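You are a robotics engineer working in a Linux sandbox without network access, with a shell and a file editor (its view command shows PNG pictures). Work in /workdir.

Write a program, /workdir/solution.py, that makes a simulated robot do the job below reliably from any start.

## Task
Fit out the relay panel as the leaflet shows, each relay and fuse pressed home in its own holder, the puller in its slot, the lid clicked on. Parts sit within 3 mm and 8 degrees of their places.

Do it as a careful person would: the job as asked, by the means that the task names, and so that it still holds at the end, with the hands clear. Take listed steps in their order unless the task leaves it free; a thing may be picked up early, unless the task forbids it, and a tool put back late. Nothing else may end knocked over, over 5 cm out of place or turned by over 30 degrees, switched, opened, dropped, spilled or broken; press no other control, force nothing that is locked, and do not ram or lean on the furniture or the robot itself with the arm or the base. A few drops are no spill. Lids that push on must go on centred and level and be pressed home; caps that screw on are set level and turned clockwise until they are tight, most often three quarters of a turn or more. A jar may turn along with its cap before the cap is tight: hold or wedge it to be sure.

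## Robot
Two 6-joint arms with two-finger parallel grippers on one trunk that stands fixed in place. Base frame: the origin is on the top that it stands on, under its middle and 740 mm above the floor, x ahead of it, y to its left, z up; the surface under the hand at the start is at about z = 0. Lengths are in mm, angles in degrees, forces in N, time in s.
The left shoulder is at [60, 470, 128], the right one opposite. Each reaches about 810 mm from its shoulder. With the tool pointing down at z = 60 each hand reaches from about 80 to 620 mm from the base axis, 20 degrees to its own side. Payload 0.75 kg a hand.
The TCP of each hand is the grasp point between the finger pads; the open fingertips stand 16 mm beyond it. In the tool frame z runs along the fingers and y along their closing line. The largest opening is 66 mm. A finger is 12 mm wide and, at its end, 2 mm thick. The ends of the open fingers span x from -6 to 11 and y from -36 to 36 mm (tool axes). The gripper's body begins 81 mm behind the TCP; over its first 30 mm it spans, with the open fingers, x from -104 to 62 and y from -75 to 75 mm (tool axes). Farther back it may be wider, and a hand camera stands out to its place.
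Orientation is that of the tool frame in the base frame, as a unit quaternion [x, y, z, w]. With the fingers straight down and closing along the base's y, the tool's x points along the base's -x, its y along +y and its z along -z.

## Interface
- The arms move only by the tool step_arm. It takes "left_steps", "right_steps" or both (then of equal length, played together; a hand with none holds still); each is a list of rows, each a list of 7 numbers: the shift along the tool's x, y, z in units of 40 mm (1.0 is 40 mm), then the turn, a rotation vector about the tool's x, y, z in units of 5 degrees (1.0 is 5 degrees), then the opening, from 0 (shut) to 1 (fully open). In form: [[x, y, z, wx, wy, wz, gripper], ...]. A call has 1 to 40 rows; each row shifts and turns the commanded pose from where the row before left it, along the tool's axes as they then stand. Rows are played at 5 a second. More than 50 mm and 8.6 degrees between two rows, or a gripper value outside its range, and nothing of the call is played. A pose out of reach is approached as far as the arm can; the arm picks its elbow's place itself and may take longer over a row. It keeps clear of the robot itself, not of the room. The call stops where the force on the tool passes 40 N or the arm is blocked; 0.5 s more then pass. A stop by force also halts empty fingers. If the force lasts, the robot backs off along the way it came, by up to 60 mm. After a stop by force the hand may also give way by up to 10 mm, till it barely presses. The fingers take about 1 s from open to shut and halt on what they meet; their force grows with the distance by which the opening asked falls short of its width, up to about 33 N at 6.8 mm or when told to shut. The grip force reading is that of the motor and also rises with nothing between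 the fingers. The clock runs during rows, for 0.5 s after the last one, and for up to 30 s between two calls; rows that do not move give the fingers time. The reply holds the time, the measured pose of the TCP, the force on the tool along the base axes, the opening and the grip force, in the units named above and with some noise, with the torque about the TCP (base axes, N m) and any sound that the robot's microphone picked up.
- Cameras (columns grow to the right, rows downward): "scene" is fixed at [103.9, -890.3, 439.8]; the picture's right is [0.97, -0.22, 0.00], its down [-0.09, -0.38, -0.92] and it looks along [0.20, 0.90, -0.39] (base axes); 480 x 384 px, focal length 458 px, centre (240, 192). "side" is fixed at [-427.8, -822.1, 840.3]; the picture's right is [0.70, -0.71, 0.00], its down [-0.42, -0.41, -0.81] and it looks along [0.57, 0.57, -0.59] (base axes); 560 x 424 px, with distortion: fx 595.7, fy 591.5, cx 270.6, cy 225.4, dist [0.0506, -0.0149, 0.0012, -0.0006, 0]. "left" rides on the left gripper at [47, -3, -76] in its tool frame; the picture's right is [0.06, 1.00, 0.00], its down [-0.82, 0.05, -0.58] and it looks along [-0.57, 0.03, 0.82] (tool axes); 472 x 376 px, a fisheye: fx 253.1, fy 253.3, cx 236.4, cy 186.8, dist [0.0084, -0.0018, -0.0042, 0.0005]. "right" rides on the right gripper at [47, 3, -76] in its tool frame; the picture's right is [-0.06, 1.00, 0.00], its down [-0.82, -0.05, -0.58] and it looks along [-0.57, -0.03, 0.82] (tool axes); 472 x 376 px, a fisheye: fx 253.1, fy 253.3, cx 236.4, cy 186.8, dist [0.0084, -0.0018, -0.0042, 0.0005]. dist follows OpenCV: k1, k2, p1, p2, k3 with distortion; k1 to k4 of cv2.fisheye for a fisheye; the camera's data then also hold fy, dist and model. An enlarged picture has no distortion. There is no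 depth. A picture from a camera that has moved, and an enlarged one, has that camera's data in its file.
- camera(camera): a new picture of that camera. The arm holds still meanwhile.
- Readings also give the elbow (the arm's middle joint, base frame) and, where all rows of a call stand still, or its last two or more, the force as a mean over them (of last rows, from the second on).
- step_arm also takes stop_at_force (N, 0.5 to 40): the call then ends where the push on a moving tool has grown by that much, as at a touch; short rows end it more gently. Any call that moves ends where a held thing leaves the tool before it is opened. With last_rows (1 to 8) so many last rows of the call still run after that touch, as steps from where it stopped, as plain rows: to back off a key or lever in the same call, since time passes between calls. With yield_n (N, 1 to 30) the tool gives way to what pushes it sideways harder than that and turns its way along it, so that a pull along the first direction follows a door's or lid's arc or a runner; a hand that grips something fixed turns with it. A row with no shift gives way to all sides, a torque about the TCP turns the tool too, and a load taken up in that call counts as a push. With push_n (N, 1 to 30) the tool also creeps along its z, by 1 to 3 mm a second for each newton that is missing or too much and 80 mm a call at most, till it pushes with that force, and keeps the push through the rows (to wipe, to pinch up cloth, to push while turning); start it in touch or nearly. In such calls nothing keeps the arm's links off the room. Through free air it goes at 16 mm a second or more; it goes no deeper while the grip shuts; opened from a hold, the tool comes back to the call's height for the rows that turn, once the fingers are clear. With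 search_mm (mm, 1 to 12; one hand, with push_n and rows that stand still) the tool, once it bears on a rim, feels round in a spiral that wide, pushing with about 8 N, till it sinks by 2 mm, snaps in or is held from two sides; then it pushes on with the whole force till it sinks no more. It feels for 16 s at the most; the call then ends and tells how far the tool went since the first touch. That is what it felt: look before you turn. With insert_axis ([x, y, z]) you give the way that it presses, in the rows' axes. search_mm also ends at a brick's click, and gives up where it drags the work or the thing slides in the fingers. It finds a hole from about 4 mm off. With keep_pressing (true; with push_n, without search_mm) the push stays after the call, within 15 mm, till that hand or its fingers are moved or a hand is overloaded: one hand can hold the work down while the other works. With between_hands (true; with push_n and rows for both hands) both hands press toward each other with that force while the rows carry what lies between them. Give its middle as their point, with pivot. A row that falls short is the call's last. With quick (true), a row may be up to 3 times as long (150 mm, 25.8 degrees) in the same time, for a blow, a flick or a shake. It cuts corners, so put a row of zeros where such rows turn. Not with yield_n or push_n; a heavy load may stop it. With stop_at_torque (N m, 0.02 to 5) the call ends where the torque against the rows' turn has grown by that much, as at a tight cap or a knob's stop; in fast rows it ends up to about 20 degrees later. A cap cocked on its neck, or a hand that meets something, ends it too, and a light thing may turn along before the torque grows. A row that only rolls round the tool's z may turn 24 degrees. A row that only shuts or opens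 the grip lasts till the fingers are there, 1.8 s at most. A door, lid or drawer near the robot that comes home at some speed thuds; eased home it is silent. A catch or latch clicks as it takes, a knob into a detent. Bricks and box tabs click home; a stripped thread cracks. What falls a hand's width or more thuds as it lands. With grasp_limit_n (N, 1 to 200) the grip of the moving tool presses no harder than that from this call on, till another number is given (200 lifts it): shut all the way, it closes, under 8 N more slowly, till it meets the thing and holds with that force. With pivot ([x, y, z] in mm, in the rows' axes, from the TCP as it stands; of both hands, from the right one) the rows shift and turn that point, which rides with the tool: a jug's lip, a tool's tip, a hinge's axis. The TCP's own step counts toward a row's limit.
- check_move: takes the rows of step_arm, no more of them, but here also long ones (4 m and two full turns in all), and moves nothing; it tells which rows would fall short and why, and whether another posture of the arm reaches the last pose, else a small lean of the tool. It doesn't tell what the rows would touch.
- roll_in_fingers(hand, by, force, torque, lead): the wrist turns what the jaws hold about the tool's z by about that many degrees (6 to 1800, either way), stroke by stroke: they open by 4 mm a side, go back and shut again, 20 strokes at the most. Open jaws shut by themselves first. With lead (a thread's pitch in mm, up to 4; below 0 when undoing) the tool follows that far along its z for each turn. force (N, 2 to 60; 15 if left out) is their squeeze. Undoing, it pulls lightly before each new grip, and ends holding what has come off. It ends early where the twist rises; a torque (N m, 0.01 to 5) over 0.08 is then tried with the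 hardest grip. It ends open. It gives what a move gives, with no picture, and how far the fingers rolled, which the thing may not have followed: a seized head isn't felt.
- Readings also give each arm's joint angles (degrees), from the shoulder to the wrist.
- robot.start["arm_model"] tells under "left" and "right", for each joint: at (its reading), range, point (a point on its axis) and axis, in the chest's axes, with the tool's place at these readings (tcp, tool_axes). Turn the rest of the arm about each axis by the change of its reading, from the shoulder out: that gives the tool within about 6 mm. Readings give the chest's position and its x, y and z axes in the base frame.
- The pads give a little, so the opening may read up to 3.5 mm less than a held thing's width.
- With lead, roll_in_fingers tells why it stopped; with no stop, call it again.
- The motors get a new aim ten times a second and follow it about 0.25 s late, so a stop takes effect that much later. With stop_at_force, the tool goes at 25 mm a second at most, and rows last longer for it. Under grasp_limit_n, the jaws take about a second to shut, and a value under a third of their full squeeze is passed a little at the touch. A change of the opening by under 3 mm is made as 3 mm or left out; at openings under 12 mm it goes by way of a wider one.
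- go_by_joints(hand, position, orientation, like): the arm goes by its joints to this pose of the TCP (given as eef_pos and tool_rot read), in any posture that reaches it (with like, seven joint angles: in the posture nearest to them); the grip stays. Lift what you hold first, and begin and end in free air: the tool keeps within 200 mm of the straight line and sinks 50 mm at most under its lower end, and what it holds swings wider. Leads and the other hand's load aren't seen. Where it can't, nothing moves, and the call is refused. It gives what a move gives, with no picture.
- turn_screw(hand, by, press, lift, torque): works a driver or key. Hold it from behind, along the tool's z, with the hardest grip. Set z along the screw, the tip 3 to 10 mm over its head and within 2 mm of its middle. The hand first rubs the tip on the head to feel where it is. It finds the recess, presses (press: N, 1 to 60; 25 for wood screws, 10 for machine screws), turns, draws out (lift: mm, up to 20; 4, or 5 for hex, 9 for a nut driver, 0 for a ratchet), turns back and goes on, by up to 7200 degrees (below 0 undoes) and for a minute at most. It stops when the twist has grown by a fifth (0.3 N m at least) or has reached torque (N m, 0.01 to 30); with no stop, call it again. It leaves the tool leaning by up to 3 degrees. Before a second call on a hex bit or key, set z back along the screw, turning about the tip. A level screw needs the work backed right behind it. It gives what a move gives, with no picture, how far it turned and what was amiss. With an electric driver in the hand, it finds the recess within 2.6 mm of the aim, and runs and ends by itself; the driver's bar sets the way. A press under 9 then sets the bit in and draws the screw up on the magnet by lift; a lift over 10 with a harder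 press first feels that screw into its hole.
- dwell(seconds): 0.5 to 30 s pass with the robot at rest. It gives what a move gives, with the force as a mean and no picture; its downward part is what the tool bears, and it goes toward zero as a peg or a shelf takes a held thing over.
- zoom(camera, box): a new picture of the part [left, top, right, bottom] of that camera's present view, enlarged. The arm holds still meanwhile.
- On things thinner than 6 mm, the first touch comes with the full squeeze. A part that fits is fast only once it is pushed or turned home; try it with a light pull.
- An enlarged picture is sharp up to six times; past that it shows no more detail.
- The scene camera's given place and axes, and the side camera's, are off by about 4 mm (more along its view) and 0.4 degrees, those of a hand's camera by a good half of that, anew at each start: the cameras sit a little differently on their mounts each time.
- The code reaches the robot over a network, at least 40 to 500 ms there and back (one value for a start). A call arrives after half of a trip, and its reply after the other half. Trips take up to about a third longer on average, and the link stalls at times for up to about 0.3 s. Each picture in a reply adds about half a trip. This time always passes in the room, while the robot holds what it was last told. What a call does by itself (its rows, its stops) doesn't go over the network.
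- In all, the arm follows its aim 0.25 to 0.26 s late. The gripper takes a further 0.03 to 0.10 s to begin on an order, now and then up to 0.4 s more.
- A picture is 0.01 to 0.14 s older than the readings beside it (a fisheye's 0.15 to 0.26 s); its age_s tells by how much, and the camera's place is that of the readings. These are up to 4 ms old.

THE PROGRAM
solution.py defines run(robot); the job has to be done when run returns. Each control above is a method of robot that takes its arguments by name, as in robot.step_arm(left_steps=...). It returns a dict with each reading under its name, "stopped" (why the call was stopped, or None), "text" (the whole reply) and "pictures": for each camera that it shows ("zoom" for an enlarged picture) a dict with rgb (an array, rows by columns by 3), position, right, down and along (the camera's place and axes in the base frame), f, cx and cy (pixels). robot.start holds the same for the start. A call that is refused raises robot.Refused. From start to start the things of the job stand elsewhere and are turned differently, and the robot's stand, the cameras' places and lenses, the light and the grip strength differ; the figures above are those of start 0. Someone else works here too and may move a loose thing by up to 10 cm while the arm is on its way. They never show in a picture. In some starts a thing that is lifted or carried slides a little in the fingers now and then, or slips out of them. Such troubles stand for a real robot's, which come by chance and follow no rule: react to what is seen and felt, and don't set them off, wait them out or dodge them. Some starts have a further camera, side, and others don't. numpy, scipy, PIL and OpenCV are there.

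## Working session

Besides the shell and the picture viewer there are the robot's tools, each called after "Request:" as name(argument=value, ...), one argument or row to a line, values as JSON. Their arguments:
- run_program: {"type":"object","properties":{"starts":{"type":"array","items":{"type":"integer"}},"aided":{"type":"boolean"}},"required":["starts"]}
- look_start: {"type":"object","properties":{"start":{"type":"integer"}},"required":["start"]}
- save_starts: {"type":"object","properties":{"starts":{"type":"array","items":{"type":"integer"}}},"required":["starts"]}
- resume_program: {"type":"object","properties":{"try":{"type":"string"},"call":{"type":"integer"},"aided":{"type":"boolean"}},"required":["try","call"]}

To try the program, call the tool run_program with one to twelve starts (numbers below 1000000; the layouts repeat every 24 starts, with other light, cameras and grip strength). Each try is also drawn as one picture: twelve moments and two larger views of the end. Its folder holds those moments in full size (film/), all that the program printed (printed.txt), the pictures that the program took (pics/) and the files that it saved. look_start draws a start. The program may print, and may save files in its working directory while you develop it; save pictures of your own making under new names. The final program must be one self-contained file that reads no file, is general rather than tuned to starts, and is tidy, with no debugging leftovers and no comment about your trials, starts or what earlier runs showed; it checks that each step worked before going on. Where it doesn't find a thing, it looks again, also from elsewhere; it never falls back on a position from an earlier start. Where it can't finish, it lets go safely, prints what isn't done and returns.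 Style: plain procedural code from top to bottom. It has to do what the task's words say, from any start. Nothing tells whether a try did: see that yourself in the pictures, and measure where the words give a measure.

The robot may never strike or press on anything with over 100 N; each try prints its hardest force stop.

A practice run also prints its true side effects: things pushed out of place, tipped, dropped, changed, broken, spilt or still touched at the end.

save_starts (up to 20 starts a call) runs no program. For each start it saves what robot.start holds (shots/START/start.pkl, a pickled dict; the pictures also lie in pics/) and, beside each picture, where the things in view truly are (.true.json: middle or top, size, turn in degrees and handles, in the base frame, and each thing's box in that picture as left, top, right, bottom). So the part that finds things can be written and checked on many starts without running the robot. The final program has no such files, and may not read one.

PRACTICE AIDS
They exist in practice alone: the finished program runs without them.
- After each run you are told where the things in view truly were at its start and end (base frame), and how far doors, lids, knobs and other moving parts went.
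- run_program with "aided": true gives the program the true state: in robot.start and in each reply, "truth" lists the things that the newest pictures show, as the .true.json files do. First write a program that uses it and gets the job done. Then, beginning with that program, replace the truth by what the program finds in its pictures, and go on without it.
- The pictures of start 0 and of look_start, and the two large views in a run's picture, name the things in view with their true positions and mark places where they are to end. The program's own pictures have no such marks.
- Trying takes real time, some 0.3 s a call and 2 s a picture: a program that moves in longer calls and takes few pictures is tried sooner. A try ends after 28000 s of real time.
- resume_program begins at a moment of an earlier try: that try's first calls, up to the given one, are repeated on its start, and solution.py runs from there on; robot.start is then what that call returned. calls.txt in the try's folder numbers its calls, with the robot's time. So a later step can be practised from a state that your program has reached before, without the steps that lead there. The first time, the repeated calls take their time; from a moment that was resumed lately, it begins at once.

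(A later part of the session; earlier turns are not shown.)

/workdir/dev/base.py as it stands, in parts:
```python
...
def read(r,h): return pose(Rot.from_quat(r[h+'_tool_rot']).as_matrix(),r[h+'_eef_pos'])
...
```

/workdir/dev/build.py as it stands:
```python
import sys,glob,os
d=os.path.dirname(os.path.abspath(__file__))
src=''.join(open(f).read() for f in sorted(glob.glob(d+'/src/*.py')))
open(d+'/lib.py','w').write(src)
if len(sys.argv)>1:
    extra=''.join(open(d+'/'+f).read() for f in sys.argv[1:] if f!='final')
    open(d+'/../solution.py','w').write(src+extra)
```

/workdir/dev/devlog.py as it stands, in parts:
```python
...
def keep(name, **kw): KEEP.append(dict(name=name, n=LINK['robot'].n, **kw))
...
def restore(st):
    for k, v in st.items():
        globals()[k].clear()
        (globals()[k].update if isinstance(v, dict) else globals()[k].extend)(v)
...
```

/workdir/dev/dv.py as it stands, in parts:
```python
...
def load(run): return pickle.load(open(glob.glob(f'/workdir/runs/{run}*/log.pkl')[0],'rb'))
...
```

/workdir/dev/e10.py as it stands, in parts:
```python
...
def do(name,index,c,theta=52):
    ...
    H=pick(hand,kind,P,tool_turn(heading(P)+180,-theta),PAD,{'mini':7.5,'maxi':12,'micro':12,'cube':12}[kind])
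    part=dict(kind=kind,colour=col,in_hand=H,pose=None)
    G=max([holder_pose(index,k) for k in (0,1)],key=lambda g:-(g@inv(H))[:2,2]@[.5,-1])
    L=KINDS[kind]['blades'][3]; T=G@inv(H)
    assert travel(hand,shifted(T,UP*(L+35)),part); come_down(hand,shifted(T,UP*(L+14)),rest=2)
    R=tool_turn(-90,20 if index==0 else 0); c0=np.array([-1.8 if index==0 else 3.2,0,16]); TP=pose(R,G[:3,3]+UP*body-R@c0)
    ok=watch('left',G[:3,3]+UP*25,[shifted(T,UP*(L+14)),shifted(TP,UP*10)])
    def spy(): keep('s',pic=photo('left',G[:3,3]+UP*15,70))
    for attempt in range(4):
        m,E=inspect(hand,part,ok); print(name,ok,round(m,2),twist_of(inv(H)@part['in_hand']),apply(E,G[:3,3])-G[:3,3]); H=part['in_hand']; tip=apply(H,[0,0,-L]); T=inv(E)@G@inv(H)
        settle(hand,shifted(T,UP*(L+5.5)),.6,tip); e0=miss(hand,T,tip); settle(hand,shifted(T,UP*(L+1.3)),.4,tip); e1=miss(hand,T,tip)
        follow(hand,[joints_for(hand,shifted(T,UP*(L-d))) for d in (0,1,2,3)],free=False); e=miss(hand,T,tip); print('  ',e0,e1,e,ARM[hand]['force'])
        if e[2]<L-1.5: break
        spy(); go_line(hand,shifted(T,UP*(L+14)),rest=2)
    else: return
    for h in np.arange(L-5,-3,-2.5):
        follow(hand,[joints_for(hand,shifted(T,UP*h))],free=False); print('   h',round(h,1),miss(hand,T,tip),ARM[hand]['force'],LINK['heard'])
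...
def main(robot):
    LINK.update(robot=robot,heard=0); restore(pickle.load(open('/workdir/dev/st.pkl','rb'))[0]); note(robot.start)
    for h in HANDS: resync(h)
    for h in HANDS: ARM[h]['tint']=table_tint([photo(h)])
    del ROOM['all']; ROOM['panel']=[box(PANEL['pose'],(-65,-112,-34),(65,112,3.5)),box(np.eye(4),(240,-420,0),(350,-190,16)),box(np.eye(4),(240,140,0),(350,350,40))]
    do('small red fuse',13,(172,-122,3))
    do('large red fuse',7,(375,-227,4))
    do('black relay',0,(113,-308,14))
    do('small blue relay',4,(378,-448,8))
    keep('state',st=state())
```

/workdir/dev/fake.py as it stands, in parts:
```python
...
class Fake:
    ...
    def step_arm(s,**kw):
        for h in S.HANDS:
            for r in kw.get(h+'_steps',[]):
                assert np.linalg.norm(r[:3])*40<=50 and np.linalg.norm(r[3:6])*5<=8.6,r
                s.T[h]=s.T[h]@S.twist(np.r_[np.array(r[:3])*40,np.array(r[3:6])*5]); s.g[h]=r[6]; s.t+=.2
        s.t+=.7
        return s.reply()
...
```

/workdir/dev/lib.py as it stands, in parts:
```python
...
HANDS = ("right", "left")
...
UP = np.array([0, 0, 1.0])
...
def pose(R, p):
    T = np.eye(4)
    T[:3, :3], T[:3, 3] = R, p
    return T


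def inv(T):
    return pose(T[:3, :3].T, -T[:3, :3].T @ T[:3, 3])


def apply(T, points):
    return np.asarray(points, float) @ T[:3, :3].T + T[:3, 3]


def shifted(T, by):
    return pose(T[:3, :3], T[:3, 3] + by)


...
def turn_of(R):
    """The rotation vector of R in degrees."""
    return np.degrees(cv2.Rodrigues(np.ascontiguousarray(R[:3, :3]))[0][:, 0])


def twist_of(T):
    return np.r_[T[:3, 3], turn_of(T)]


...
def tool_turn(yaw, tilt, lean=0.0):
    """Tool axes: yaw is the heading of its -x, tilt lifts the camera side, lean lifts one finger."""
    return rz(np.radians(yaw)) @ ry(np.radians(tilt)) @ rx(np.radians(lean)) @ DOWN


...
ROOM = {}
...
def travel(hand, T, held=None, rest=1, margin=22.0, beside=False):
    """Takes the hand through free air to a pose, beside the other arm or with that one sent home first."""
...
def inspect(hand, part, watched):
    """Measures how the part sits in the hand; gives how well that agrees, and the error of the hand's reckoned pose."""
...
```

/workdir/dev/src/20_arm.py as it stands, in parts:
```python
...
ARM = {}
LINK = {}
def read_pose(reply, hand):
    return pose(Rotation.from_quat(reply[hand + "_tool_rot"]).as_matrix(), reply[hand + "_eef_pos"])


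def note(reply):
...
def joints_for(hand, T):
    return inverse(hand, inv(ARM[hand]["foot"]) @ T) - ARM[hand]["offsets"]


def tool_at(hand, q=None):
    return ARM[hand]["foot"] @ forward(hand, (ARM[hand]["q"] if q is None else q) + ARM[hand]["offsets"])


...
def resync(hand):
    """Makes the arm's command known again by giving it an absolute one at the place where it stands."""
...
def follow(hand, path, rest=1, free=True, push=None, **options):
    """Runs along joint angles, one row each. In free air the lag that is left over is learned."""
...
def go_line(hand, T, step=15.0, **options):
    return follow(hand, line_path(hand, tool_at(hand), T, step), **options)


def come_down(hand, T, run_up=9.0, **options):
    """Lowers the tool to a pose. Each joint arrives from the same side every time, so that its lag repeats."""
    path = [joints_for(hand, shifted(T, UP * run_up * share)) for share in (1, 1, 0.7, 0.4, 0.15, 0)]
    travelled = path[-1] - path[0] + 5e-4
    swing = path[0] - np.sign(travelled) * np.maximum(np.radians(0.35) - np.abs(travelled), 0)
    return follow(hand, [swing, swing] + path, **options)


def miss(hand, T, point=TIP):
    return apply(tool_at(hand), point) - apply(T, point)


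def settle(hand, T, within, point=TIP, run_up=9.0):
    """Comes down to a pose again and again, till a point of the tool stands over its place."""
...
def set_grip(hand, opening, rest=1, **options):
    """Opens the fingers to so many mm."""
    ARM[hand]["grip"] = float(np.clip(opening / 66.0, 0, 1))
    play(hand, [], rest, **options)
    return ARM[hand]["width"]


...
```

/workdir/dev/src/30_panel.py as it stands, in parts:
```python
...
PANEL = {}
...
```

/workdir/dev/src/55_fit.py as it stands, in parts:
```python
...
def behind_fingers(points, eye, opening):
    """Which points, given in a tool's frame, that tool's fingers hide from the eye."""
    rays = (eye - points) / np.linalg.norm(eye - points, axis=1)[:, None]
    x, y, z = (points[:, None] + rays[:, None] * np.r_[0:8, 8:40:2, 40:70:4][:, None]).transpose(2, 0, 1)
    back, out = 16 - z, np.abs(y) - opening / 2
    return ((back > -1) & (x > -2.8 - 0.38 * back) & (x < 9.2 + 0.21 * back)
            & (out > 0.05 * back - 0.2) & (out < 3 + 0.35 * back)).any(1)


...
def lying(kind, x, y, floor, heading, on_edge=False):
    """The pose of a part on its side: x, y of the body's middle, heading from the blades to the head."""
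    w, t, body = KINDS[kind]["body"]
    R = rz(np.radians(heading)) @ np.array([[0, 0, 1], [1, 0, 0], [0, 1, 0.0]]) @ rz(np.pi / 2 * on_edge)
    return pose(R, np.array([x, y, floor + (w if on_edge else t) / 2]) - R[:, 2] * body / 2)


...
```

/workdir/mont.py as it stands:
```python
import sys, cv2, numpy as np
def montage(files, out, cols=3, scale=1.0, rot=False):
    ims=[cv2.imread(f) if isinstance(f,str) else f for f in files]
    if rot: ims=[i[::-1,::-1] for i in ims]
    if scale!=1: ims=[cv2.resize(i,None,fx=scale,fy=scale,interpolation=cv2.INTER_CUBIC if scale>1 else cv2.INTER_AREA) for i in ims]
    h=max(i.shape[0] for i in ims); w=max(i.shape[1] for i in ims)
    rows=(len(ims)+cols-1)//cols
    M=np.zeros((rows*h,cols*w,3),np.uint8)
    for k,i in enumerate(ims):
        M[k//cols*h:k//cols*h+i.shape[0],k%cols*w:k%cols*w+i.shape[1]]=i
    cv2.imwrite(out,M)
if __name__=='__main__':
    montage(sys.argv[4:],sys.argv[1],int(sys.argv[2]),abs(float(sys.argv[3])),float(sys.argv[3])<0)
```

View /tmp/a.png

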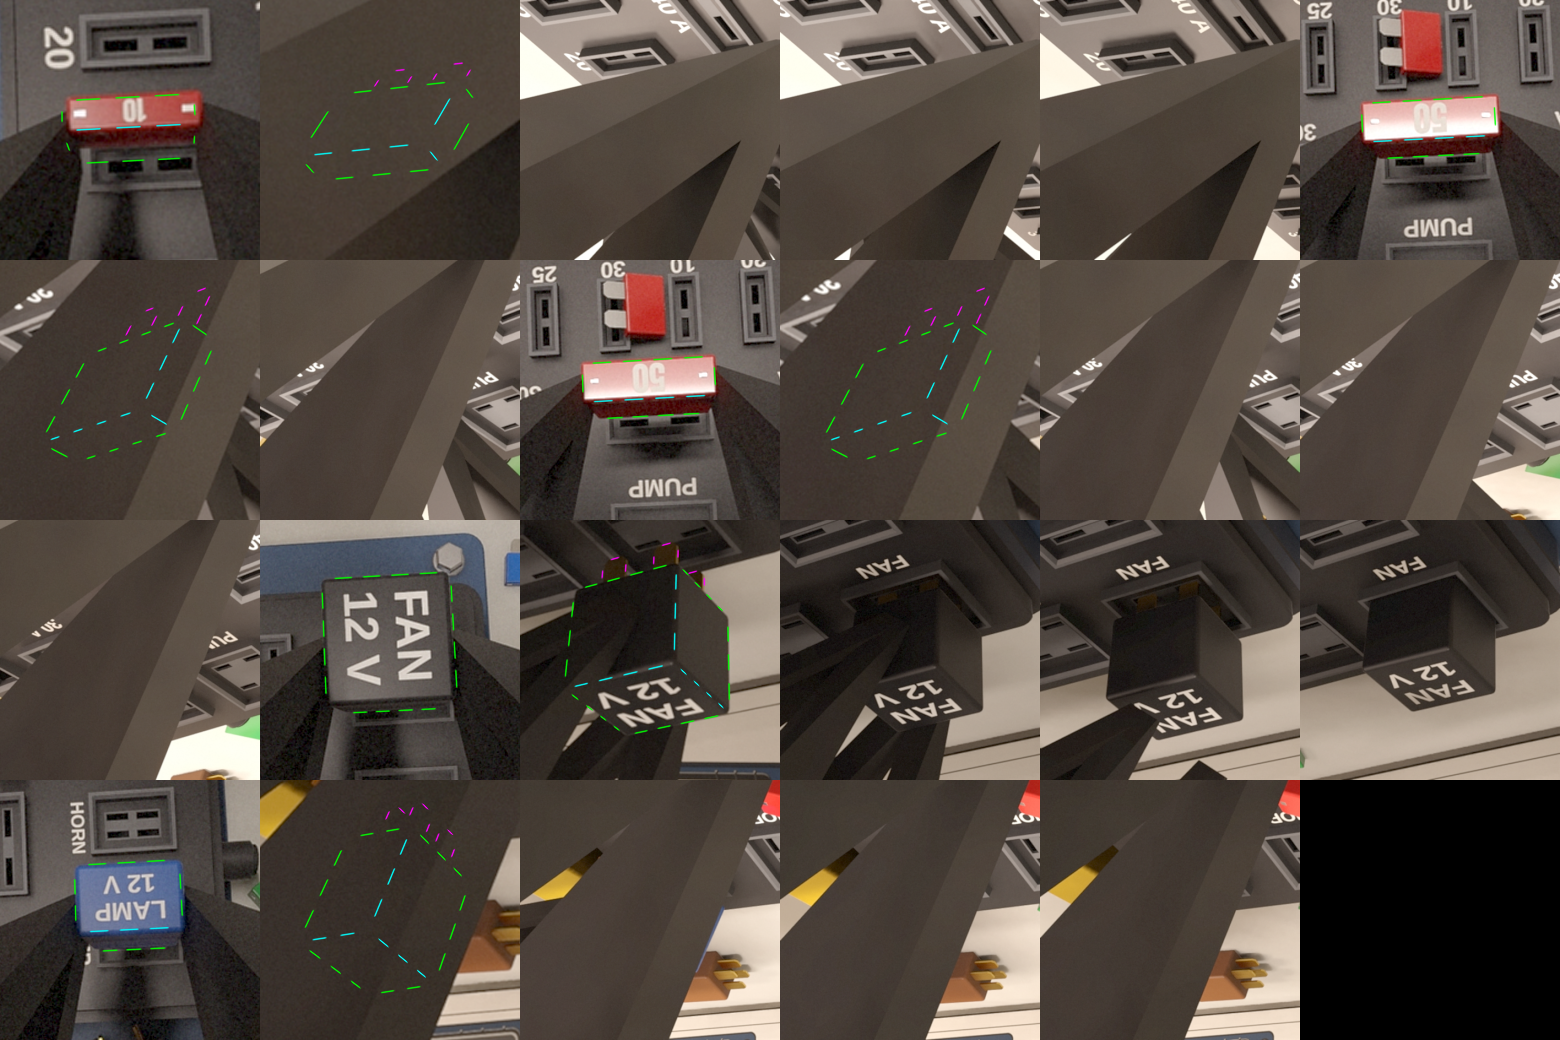

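```bash
cd /workdir/dev && cat > e8.py <<'E'
def main(robot):
    LINK.update(robot=robot,heard=0); restore(pickle.load(open('/workdir/dev/st.pkl','rb'))[0]); note(robot.start)
    for h in HANDS: resync(h)
    hand='right'; P=PANEL['pose']; del ROOM['all']
    for T in (pose(tool_turn(-90,38),apply(P,[-39,0,50])),pose(tool_turn(0,38),apply(P,[-4,-10,50])),pose(tool_turn(-90,38),apply(P,[38,84,50]))):
        travel(hand,shifted(T,UP*20),rest=2,margin=5); come_down(hand,T); come_down(hand,T); b=ARM[hand]['bias'].copy()
        def run(name,n,f):
            X=[];Q=[]
            for k in range(n):
                ARM[hand]['bias']=b.copy(); f(k); X.append(miss(hand,T)); Q.append(np.degrees(ARM[hand]['q']-joints_for(hand,T)))
            print(name,'mean',np.mean(X,0),'std',np.std(X,0),np.std(Q,0)); keep(name,X=X,Q=Q)
        J=lambda hs,k:[joints_for(hand,shifted(T,UP*h)) for h in hs]
        run('come',10,lambda k:come_down(hand,T))
        run('come rest3',8,lambda k:come_down(hand,T,rest=3))
        run('noswing',10,lambda k:follow(hand,J((9,9,6.3,3.6,1.3,0),k)))
        run('fast',10,lambda k:follow(hand,J((12,12,6,0),k)))
        run('long',10,lambda k:follow(hand,J((20,20,16,12,8,4,0),k)))
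        run('tiny',10,lambda k:follow(hand,J((2,2,0),k)))
E
python3 build.py devlog.py e8.py; cd /workdir; python3 -c "import solution"
```

```text
(no output)
```

Request:
resume_program(
  try="012_start0",
  call=136,
)

```text
start 0: the program ran to its end; ended at 634 s after 185 calls; force stops 0; side effects: none; picture: runs/019_start0/film.png
truly, at the start (base frame, mm): fuse puller middle [253.0, 169.0, 22.0], turned -90.0 degrees; black relay middle [113.0, -308.0, 14.0], turned 94.0 degrees; yellow relay middle [329.0, -166.0, 20.0], turned -77.0 degrees; grey relay middle [150.0, 24.0, 14.0], turned 129.0 degrees; small brown relay middle [443.0, -183.0, 8.0], turned -4.0 degrees; small blue relay middle [378.0, -448.0, 8.0], turned -29.0 degrees; large blue fuse middle [412.0, -346.0, 4.0], turned -99.0 degrees; large orange fuse middle [163.0, -374.0, 4.0], turned -78.0 degrees; large red fuse middle [375.0, -227.0, 4.0], turned 143.0 degrees; large green fuse middle [399.0, -100.0, 4.0], turned -52.0 degrees; small orange fuse middle [279.0, 383.0, 3.0], turned -108.0 degrees; small red fuse middle [122.0, 339.0, 3.0], turned -132.0 degrees; small blue fuse middle [420.0, 13.0, 3.0], turned 62.0 degrees; small yellow fuse middle [107.0, 131.0, 3.0], turned 59.0 degrees; small red fuse middle [172.0, -122.0, 3.0], turned -139.0 degrees; small green fuse middle [454.0, -97.0, 3.0], turned 70.0 degrees
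truly, at the end (base frame, mm): fuse puller middle [253.0, 169.0, 22.0], turned -90.0 degrees; black relay middle [113.0, -308.0, 14.0], turned 94.0 degrees; yellow relay middle [329.0, -166.0, 20.0], turned -77.0 degrees; grey relay middle [150.0, 24.0, 14.0], turned 129.0 degrees; small brown relay middle [443.0, -183.0, 8.0], turned -4.0 degrees; small blue relay middle [378.0, -448.0, 8.0], turned -29.0 degrees; large blue fuse middle [412.0, -346.0, 4.0], turned -99.0 degrees; large orange fuse middle [163.0, -374.0, 4.0], turned -78.0 degrees; large red fuse middle [375.0, -227.0, 4.0], turned 143.0 degrees; large green fuse middle [399.0, -100.0, 4.0], turned -52.0 degrees; small orange fuse middle [279.0, 383.0, 3.0], turned -108.0 degrees; small red fuse middle [122.0, 339.0, 3.0], turned -132.0 degrees; small blue fuse middle [420.0, 13.0, 3.0], turned 62.0 degrees; small yellow fuse middle [107.0, 131.0, 3.0], turned 59.0 degrees; small red fuse middle [172.0, -122.0, 3.0], turned -139.0 degrees; small green fuse middle [454.0, -97.0, 3.0], turned 70.0 degrees
come mean [-2.28  1.73 -0.37] std [0.58 0.41 0.66] [0.07 0.1  0.17 0.33 0.28 0.43]
come rest3 mean [-2.76  2.01 -0.37] std [0.71 0.64 0.48] [0.14 0.12 0.12 0.27 0.13 0.3 ]
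noswing mean [-2.55  1.18  0.06] std [0.49 0.59 0.47] [0.08 0.11 0.12 0.3  0.23 0.3 ]
fast mean [-1.73 -0.03  0.49] std [0.55 0.78 1.26] [0.04 0.18 0.18 0.29 0.16 0.3 ]
long mean [-2.67 -0.01 -1.13] std [0.81 0.59 1.  ] [0.08 0.13 0.17 0.24 0.25 0.32]
tiny mean [-3.24  0.06 -2.36] std [0.54 0.63 0.86] [0.03 0.14 0.18 0.29 0.12 0.24]
come mean [-1.1  -1.21 -1.41] std [0.78 0.79 0.83] [0.08 0.3  0.62 0.1  0.36 0.19]
come rest3 mean [-0.53 -1.67 -1.51] std [0.74 0.84 0.8 ] [0.09 0.27 0.48 0.11 0.26 0.16]
noswing mean [-0.18 -2.23 -1.66] std [1.11 0.84 1.13] [0.13 0.31 0.62 0.09 0.37 0.25]
fast mean [-0.1  -2.81 -0.52] std [0.77 0.8  0.68] [0.09 0.26 0.47 0.11 0.23 0.19]
long mean [-1.01 -2.26 -0.32] std [0.7  0.58 0.49] [0.02 0.24 0.44 0.09 0.21 0.2 ]
tiny mean [-1.99 -2.54 -3.11] std [0.94 0.78 1.77] [0.1  0.1  0.36 0.13 0.21 0.18]
come mean [-0.7  -0.33 -1.83] std [0.79 0.82 1.13] [0.08 0.09 0.16 0.2  0.22 0.27]
come rest3 mean [-1.04 -0.53 -2.03] std [0.77 1.05 0.95] [0.07 0.13 0.29 0.14 0.14 0.27]
noswing mean [-0.85 -1.41 -2.19] std [0.87 0.72 1.36] [0.08 0.17 0.31 0.11 0.23 0.19]
fast mean [-0.2  -0.79 -1.81] std [0.59 1.24 1.24] [0.07 0.22 0.39 0.19 0.27 0.27]
long mean [-0.65 -1.95 -0.24] std [0.54 0.76 0.61] [0.1  0.14 0.24 0.26 0.21 0.37]
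tiny mean [-0.8  -2.72 -1.31] std [0.89 0.57 0.65] [0.1  0.07 0.18 0.18 0.26 0.25]
calls 185 clock 634.1 real 394 cpu 1
```

```bash
cd /workdir/dev && cat > e8.py <<'E'
def main(robot):
    LINK.update(robot=robot,heard=0); restore(pickle.load(open('/workdir/dev/st.pkl','rb'))[0]); note(robot.start)
    for h in HANDS: resync(h)
    hand='right'; P=PANEL['pose']; del ROOM['all']
    for z in (140,50):
        T=pose(tool_turn(-90,38),apply(P,[-39,0,z])); travel(hand,T,rest=2,margin=5); C=ARM[hand]['command']; dn=C[:3,:3].T@-UP
        row=lambda v,w=(0,0,0):[*(np.array(v)/40).tolist(),*(np.array(w)/5).tolist(),1.]
        Z=[row([0,0,0])]; O=np.zeros(3)
        def run(name,rows,n=9):
            X=[]
            for k in range(n):
                r=note(robot.step_arm(right_steps=rows+Z)); X.append(np.r_[r['right_eef_pos'],turn_of(read_pose(r,hand)@inv(T))])
            X=np.array(X[1:]); print(z,name,X.std(0),np.diff(X,axis=0).std(0)[:3]/1.41); keep(name,X=X)
        down=[row(dn*6),row(dn*3),row(dn*3)]
        run('updown',[row(-dn*12)]+down)
        run('side',[row(-dn*12),row([0,4,0]),row([0,-4,0])]+down)
        run('rot.1',[row(-dn*12),row(O,[.1,0,0]),row(O,[-.1,0,0])]+down)
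        run('rot1',[row(-dn*12),row(O,[1,0,0]),row(O,[-1,0,0])]+down)
        run('roll1',[row(-dn*12),row(O,[0,0,1]),row(O,[0,0,-1])]+down)
        run('late',[row(-dn*12),row(O,[0,.3,0])]+down+[row(O,[0,-.3,0])])
        run('endside',[row(-dn*12),row([0,2,0])]+down+[row([0,-2,0])])
        run('updown',[row(-dn*12)]+down)
E
python3 build.py devlog.py e8.py; cd /workdir; python3 -c "import solution"; cd dev; python3 - <<'E'
from dv import *
np.set_printoptions(precision=1)
D=load('019_start0')
for k in D['keep'][:3]: print(k['name']); print(np.array(k['X']).T)
print(np.array(D['log'][8]['kw']['right_steps'])[:,:6].round(3).tolist()[-4:])
E
```

```text
come
[[-3.1 -1.7 -2.4 -1.8 -1.9 -3.1 -1.8 -2.3 -3.1 -1.7]
 [ 1.4  0.8  1.2  2.1  2.   2.2  1.9  1.6  2.   2.1]
 [-0.5 -0.1 -0.4 -0.2  0.8 -0.9 -0.3 -1.5  0.5 -1.1]]
come rest3
[[-1.3 -2.5 -2.7 -2.3 -3.6 -3.6 -3.4 -2.7]
 [ 1.3  1.   1.7  2.8  2.1  1.9  2.9  2.5]
 [-1.2  0.5  0.1 -0.4 -0.4 -0.1 -0.7 -0.7]]
noswing
[[-2.1 -3.8 -2.8 -2.7 -2.5 -2.5 -2.5 -2.  -2.  -2.6]
 [ 1.1  1.7  2.3  1.5  0.6  0.2  1.4  1.6  0.9  0.7]
 [-0.7 -0.   0.5  0.1  0.5  0.6 -0.3 -0.5 -0.4  0.7]]
[[-0.04, 0.0, 0.054, 0.001, 0.003, 0.001], [-0.033, 0.0, 0.045, 0.001, 0.003, 0.001], [-0.02, 0.0, 0.027, 0.001, 0.002, 0.0], [0.0, 0.0, 0.0, 0.0, 0.0, 0.0]]
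```

Request:
resume_program(
  try="012_start0",
  call=136,
)

```text
start 0: the program ran to its end; ended at 532 s after 148 calls; force stops 0; side effects: none; picture: runs/020_start0/film.png
truly, at the start (base frame, mm): fuse puller middle [253.0, 169.0, 22.0], turned -90.0 degrees; black relay middle [113.0, -308.0, 14.0], turned 94.0 degrees; yellow relay middle [329.0, -166.0, 20.0], turned -77.0 degrees; grey relay middle [150.0, 24.0, 14.0], turned 129.0 degrees; small brown relay middle [443.0, -183.0, 8.0], turned -4.0 degrees; small blue relay middle [378.0, -448.0, 8.0], turned -29.0 degrees; large blue fuse middle [412.0, -346.0, 4.0], turned -99.0 degrees; large orange fuse middle [163.0, -374.0, 4.0], turned -78.0 degrees; large red fuse middle [375.0, -227.0, 4.0], turned 143.0 degrees; large green fuse middle [399.0, -100.0, 4.0], turned -52.0 degrees; small orange fuse middle [279.0, 383.0, 3.0], turned -108.0 degrees; small red fuse middle [122.0, 339.0, 3.0], turned -132.0 degrees; small blue fuse middle [420.0, 13.0, 3.0], turned 62.0 degrees; small yellow fuse middle [107.0, 131.0, 3.0], turned 59.0 degrees; small red fuse middle [172.0, -122.0, 3.0], turned -139.0 degrees; small green fuse middle [454.0, -97.0, 3.0], turned 70.0 degrees
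truly, at the end (base frame, mm): fuse puller middle [253.0, 169.0, 22.0], turned -90.0 degrees; black relay middle [113.0, -308.0, 14.0], turned 94.0 degrees; yellow relay middle [329.0, -166.0, 20.0], turned -77.0 degrees; grey relay middle [150.0, 24.0, 14.0], turned 129.0 degrees; small brown relay middle [443.0, -183.0, 8.0], turned -4.0 degrees; small blue relay middle [378.0, -448.0, 8.0], turned -29.0 degrees; large blue fuse middle [412.0, -346.0, 4.0], turned -99.0 degrees; large orange fuse middle [163.0, -374.0, 4.0], turned -78.0 degrees; large red fuse middle [375.0, -227.0, 4.0], turned 143.0 degrees; large green fuse middle [399.0, -100.0, 4.0], turned -52.0 degrees; small orange fuse middle [279.0, 383.0, 3.0], turned -108.0 degrees; small red fuse middle [122.0, 339.0, 3.0], turned -132.0 degrees; small blue fuse middle [420.0, 13.0, 3.0], turned 62.0 degrees; small yellow fuse middle [107.0, 131.0, 3.0], turned 59.0 degrees; small red fuse middle [172.0, -122.0, 3.0], turned -139.0 degrees; small green fuse middle [454.0, -97.0, 3.0], turned 70.0 degrees
140 updown [0.31 0.46 0.85 0.1  0.11 0.06] [0.25 0.45 0.86]
140 side [0.46 0.35 0.87 0.09 0.06 0.07] [0.38 0.38 0.65]
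140 rot.1 [0.14 0.35 0.81 0.07 0.08 0.08] [0.17 0.18 0.34]
140 rot1 [0.48 0.58 0.81 0.17 0.06 0.15] [0.56 0.54 0.86]
140 roll1 [0.42 0.46 1.   0.08 0.05 0.2 ] [0.52 0.44 0.99]
140 late [0.52 0.37 0.7  0.08 0.12 0.09] [0.39 0.44 0.72]
140 endside [0.27 0.53 0.97 0.12 0.1  0.06] [0.38 0.7  1.29]
140 updown [0.37 0.27 0.62 0.08 0.1  0.05] [0.31 0.34 0.69]
50 updown [0.37 0.3  0.55 0.09 0.11 0.09] [0.27 0.27 0.44]
50 side [0.39 0.55 0.63 0.06 0.04 0.07] [0.45 0.64 0.77]
50 rot.1 [0.3  0.58 0.9  0.1  0.08 0.08] [0.25 0.18 1.01]
50 rot1 [0.54 0.59 0.53 0.14 0.13 0.22] [0.52 0.33 0.61]
50 roll1 [0.5  0.48 0.73 0.16 0.13 0.15] [0.49 0.5  0.77]
50 late [0.25 0.24 0.61 0.13 0.07 0.08] [0.26 0.25 0.44]
50 endside [0.2  0.27 0.65 0.09 0.08 0.11] [0.24 0.26 0.54]
50 updown [0.21 0.23 0.26 0.07 0.04 0.09] [0.2  0.18 0.21]
calls 148 clock 531.8 real 304 cpu 1
```

```bash
cd /workdir/dev && python3 - <<'E'
p='src/55_fit.py'; s=open(p).read()
s=s.replace('''    rays = (eye - points) / np.linalg.norm(eye - points, axis=1)[:, None]
    x, y, z = (points[:, None] + rays[:, None] * np.r_[0:8, 8:40:2, 40:70:4][:, None]).transpose(2, 0, 1)
''','''    lengths = np.linalg.norm(eye - points, axis=1, keepdims=True)
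    rays = (eye - points) / lengths
    steps = np.clip(np.sum((-20 * UP - points) * rays, 1, keepdims=True) + np.arange(-60, 60, 1.5), 0, lengths - 15)
    x, y, z = (points[:, None] + rays[:, None] * steps[..., None]).transpose(2, 0, 1)
''')
open(p,'w').write(s)
s=open('e10.py').read()
a=s.index("    for attempt in range(4):"); b=s.index("def main(")
s=s[:a]+'''    rng=np.random.default_rng(1); X=[]
    for rep in range(3):
        m,E=inspect(hand,part,ok); print(name,ok,round(m,2),twist_of(inv(H)@part['in_hand']),apply(E,G[:3,3])-G[:3,3]); H=part['in_hand']; tip=apply(H,[0,0,-L]); T=inv(E)@G@inv(H)
        settle(hand,shifted(T,UP*(L+6)),.8,tip)
        for k in range(14):
            o=np.r_[rng.uniform(-1.3,1.3,2),0]; A=shifted(T,o)
            come_down(hand,shifted(A,UP*(L+2.5))); e1=miss(hand,T,tip)
            follow(hand,[joints_for(hand,shifted(A,UP*(L-d))) for d in (-1,1,2.5,4)],free=False); e=miss(hand,T,tip); X.append(np.r_[G[:3,:3].T@(e1-UP*L),G[:3,:3].T@(e-UP*L),ARM[hand]['force']])
            if k in(0,): spy()
        go_line(hand,shifted(T,UP*(L+14)),rest=2)
    keep('probe',X=X,kind=kind); inspect(hand,part,ok)
    assert travel(hand,shifted(lying(kind,120+40*(index%3),-280,3,-40,edge)@inv(H),UP*0),part,margin=1); set_grip(hand,w+10); go_line(hand,shifted(tool_at(hand),UP*40))
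'''+s[b:]
s=s.replace("    do('small blue relay',4,(378,-448,8))\n","").replace("do('black relay',0,(113,-308,14))","do('small blue relay',4,(378,-448,8))").replace("120+40*(index%3),-280","190,-120-25*index%100")
s=s.replace("assert travel(hand,shifted(lying(kind,190,-120-25*index%100,3,-40,edge)@inv(H),UP*0),part,margin=1); set_grip","assert travel(hand,shifted(lying(kind,170,-200,25,-40,edge)@inv(H),[0,90,0]),part,margin=5); set_grip")
open('e11.py','w').write(s)
E
python3 build.py devlog.py e11.py; cd /workdir; python3 -c "import solution"
```

```text
(no output)
```

Request:
resume_program(
  try="012_start0",
  call=136,
)

```text
start 0: the program ran to its end; ended at 1109 s after 437 calls; force stops 0; side effects: none; picture: runs/021_start0/film.png
truly, at the start (base frame, mm): fuse puller middle [253.0, 169.0, 22.0], turned -90.0 degrees; black relay middle [113.0, -308.0, 14.0], turned 94.0 degrees; yellow relay middle [329.0, -166.0, 20.0], turned -77.0 degrees; grey relay middle [150.0, 24.0, 14.0], turned 129.0 degrees; small brown relay middle [443.0, -183.0, 8.0], turned -4.0 degrees; small blue relay middle [378.0, -448.0, 8.0], turned -29.0 degrees; large blue fuse middle [412.0, -346.0, 4.0], turned -99.0 degrees; large orange fuse middle [163.0, -374.0, 4.0], turned -78.0 degrees; large red fuse middle [375.0, -227.0, 4.0], turned 143.0 degrees; large green fuse middle [399.0, -100.0, 4.0], turned -52.0 degrees; small orange fuse middle [279.0, 383.0, 3.0], turned -108.0 degrees; small red fuse middle [122.0, 339.0, 3.0], turned -132.0 degrees; small blue fuse middle [420.0, 13.0, 3.0], turned 62.0 degrees; small yellow fuse middle [107.0, 131.0, 3.0], turned 59.0 degrees; small red fuse middle [172.0, -122.0, 3.0], turned -139.0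 degrees; small green fuse middle [454.0, -97.0, 3.0], turned 70.0 degrees
truly, at the end (base frame, mm): fuse puller middle [253.0, 169.0, 22.0], turned -90.0 degrees; black relay middle [113.0, -308.0, 14.0], turned 94.0 degrees; yellow relay middle [329.0, -166.0, 20.0], turned -77.0 degrees; grey relay middle [150.0, 24.0, 14.0], turned 129.0 degrees; small brown relay middle [443.0, -183.0, 8.0], turned -4.0 degrees; small blue relay middle [158.0, -107.0, 17.0], turned 50.0 degrees; large blue fuse middle [412.0, -346.0, 4.0], turned -99.0 degrees; large orange fuse middle [163.0, -374.0, 4.0], turned -78.0 degrees; large red fuse middle [164.0, -103.0, 4.0], turned 38.0 degrees; large green fuse middle [399.0, -100.0, 4.0], turned -52.0 degrees; small orange fuse middle [279.0, 383.0, 3.0], turned -108.0 degrees; small red fuse middle [122.0, 339.0, 3.0], turned -132.0 degrees; small blue fuse middle [420.0, 13.0, 3.0], turned 62.0 degrees; small yellow fuse middle [107.0, 131.0, 3.0], turned 59.0 degrees; small red fuse middle [139.0, -85.0, 3.0], turned 47.0 degrees; small green fuse middle [454.0, -97.0, 3.0], turned 70.0 degrees
small red fuse True 1.05 [-0.84  0.6   0.61 -0.34 -0.07  0.17] [-0.32  0.32  0.03]
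small red fuse True 1.03 [-0.08  0.55  1.05  3.99 -0.11  0.17] [-0.24  0.1  -0.01]
small red fuse True 0.97 [ 0.01  1.04 -0.05  8.92 -0.08 -0.03] [-0.34 -0.03 -0.04]
large red fuse True 0.94 [ 0.16 -0.14  0.49 -1.22 -0.09 -0.08] [ 0.09 -0.19  0.13]
large red fuse True 0.9 [-0.48  0.24  0.43  1.13 -0.27 -0.07] [-0.45 -0.39  0.08]
large red fuse True 0.8 [-0.08  0.48 -0.14  1.79 -0.11 -0.13] [-0.07 -0.54  0.27]
small blue relay True 0.87 [-0.78  0.75  1.63  1.72 -0.11 -0.06] [-0.22  0.17  0.18]
small blue relay True 0.83 [ -0.04  -1.02  -0.2  -10.08  -0.35   0.04] [-0.5  -0.01 -0.16]
small blue relay True 0.87 [-0.16  0.64  0.33  7.53 -0.04  0.07] [-0.34  0.23  0.14]
calls 437 clock 1108.9 real 1282 cpu 8
```

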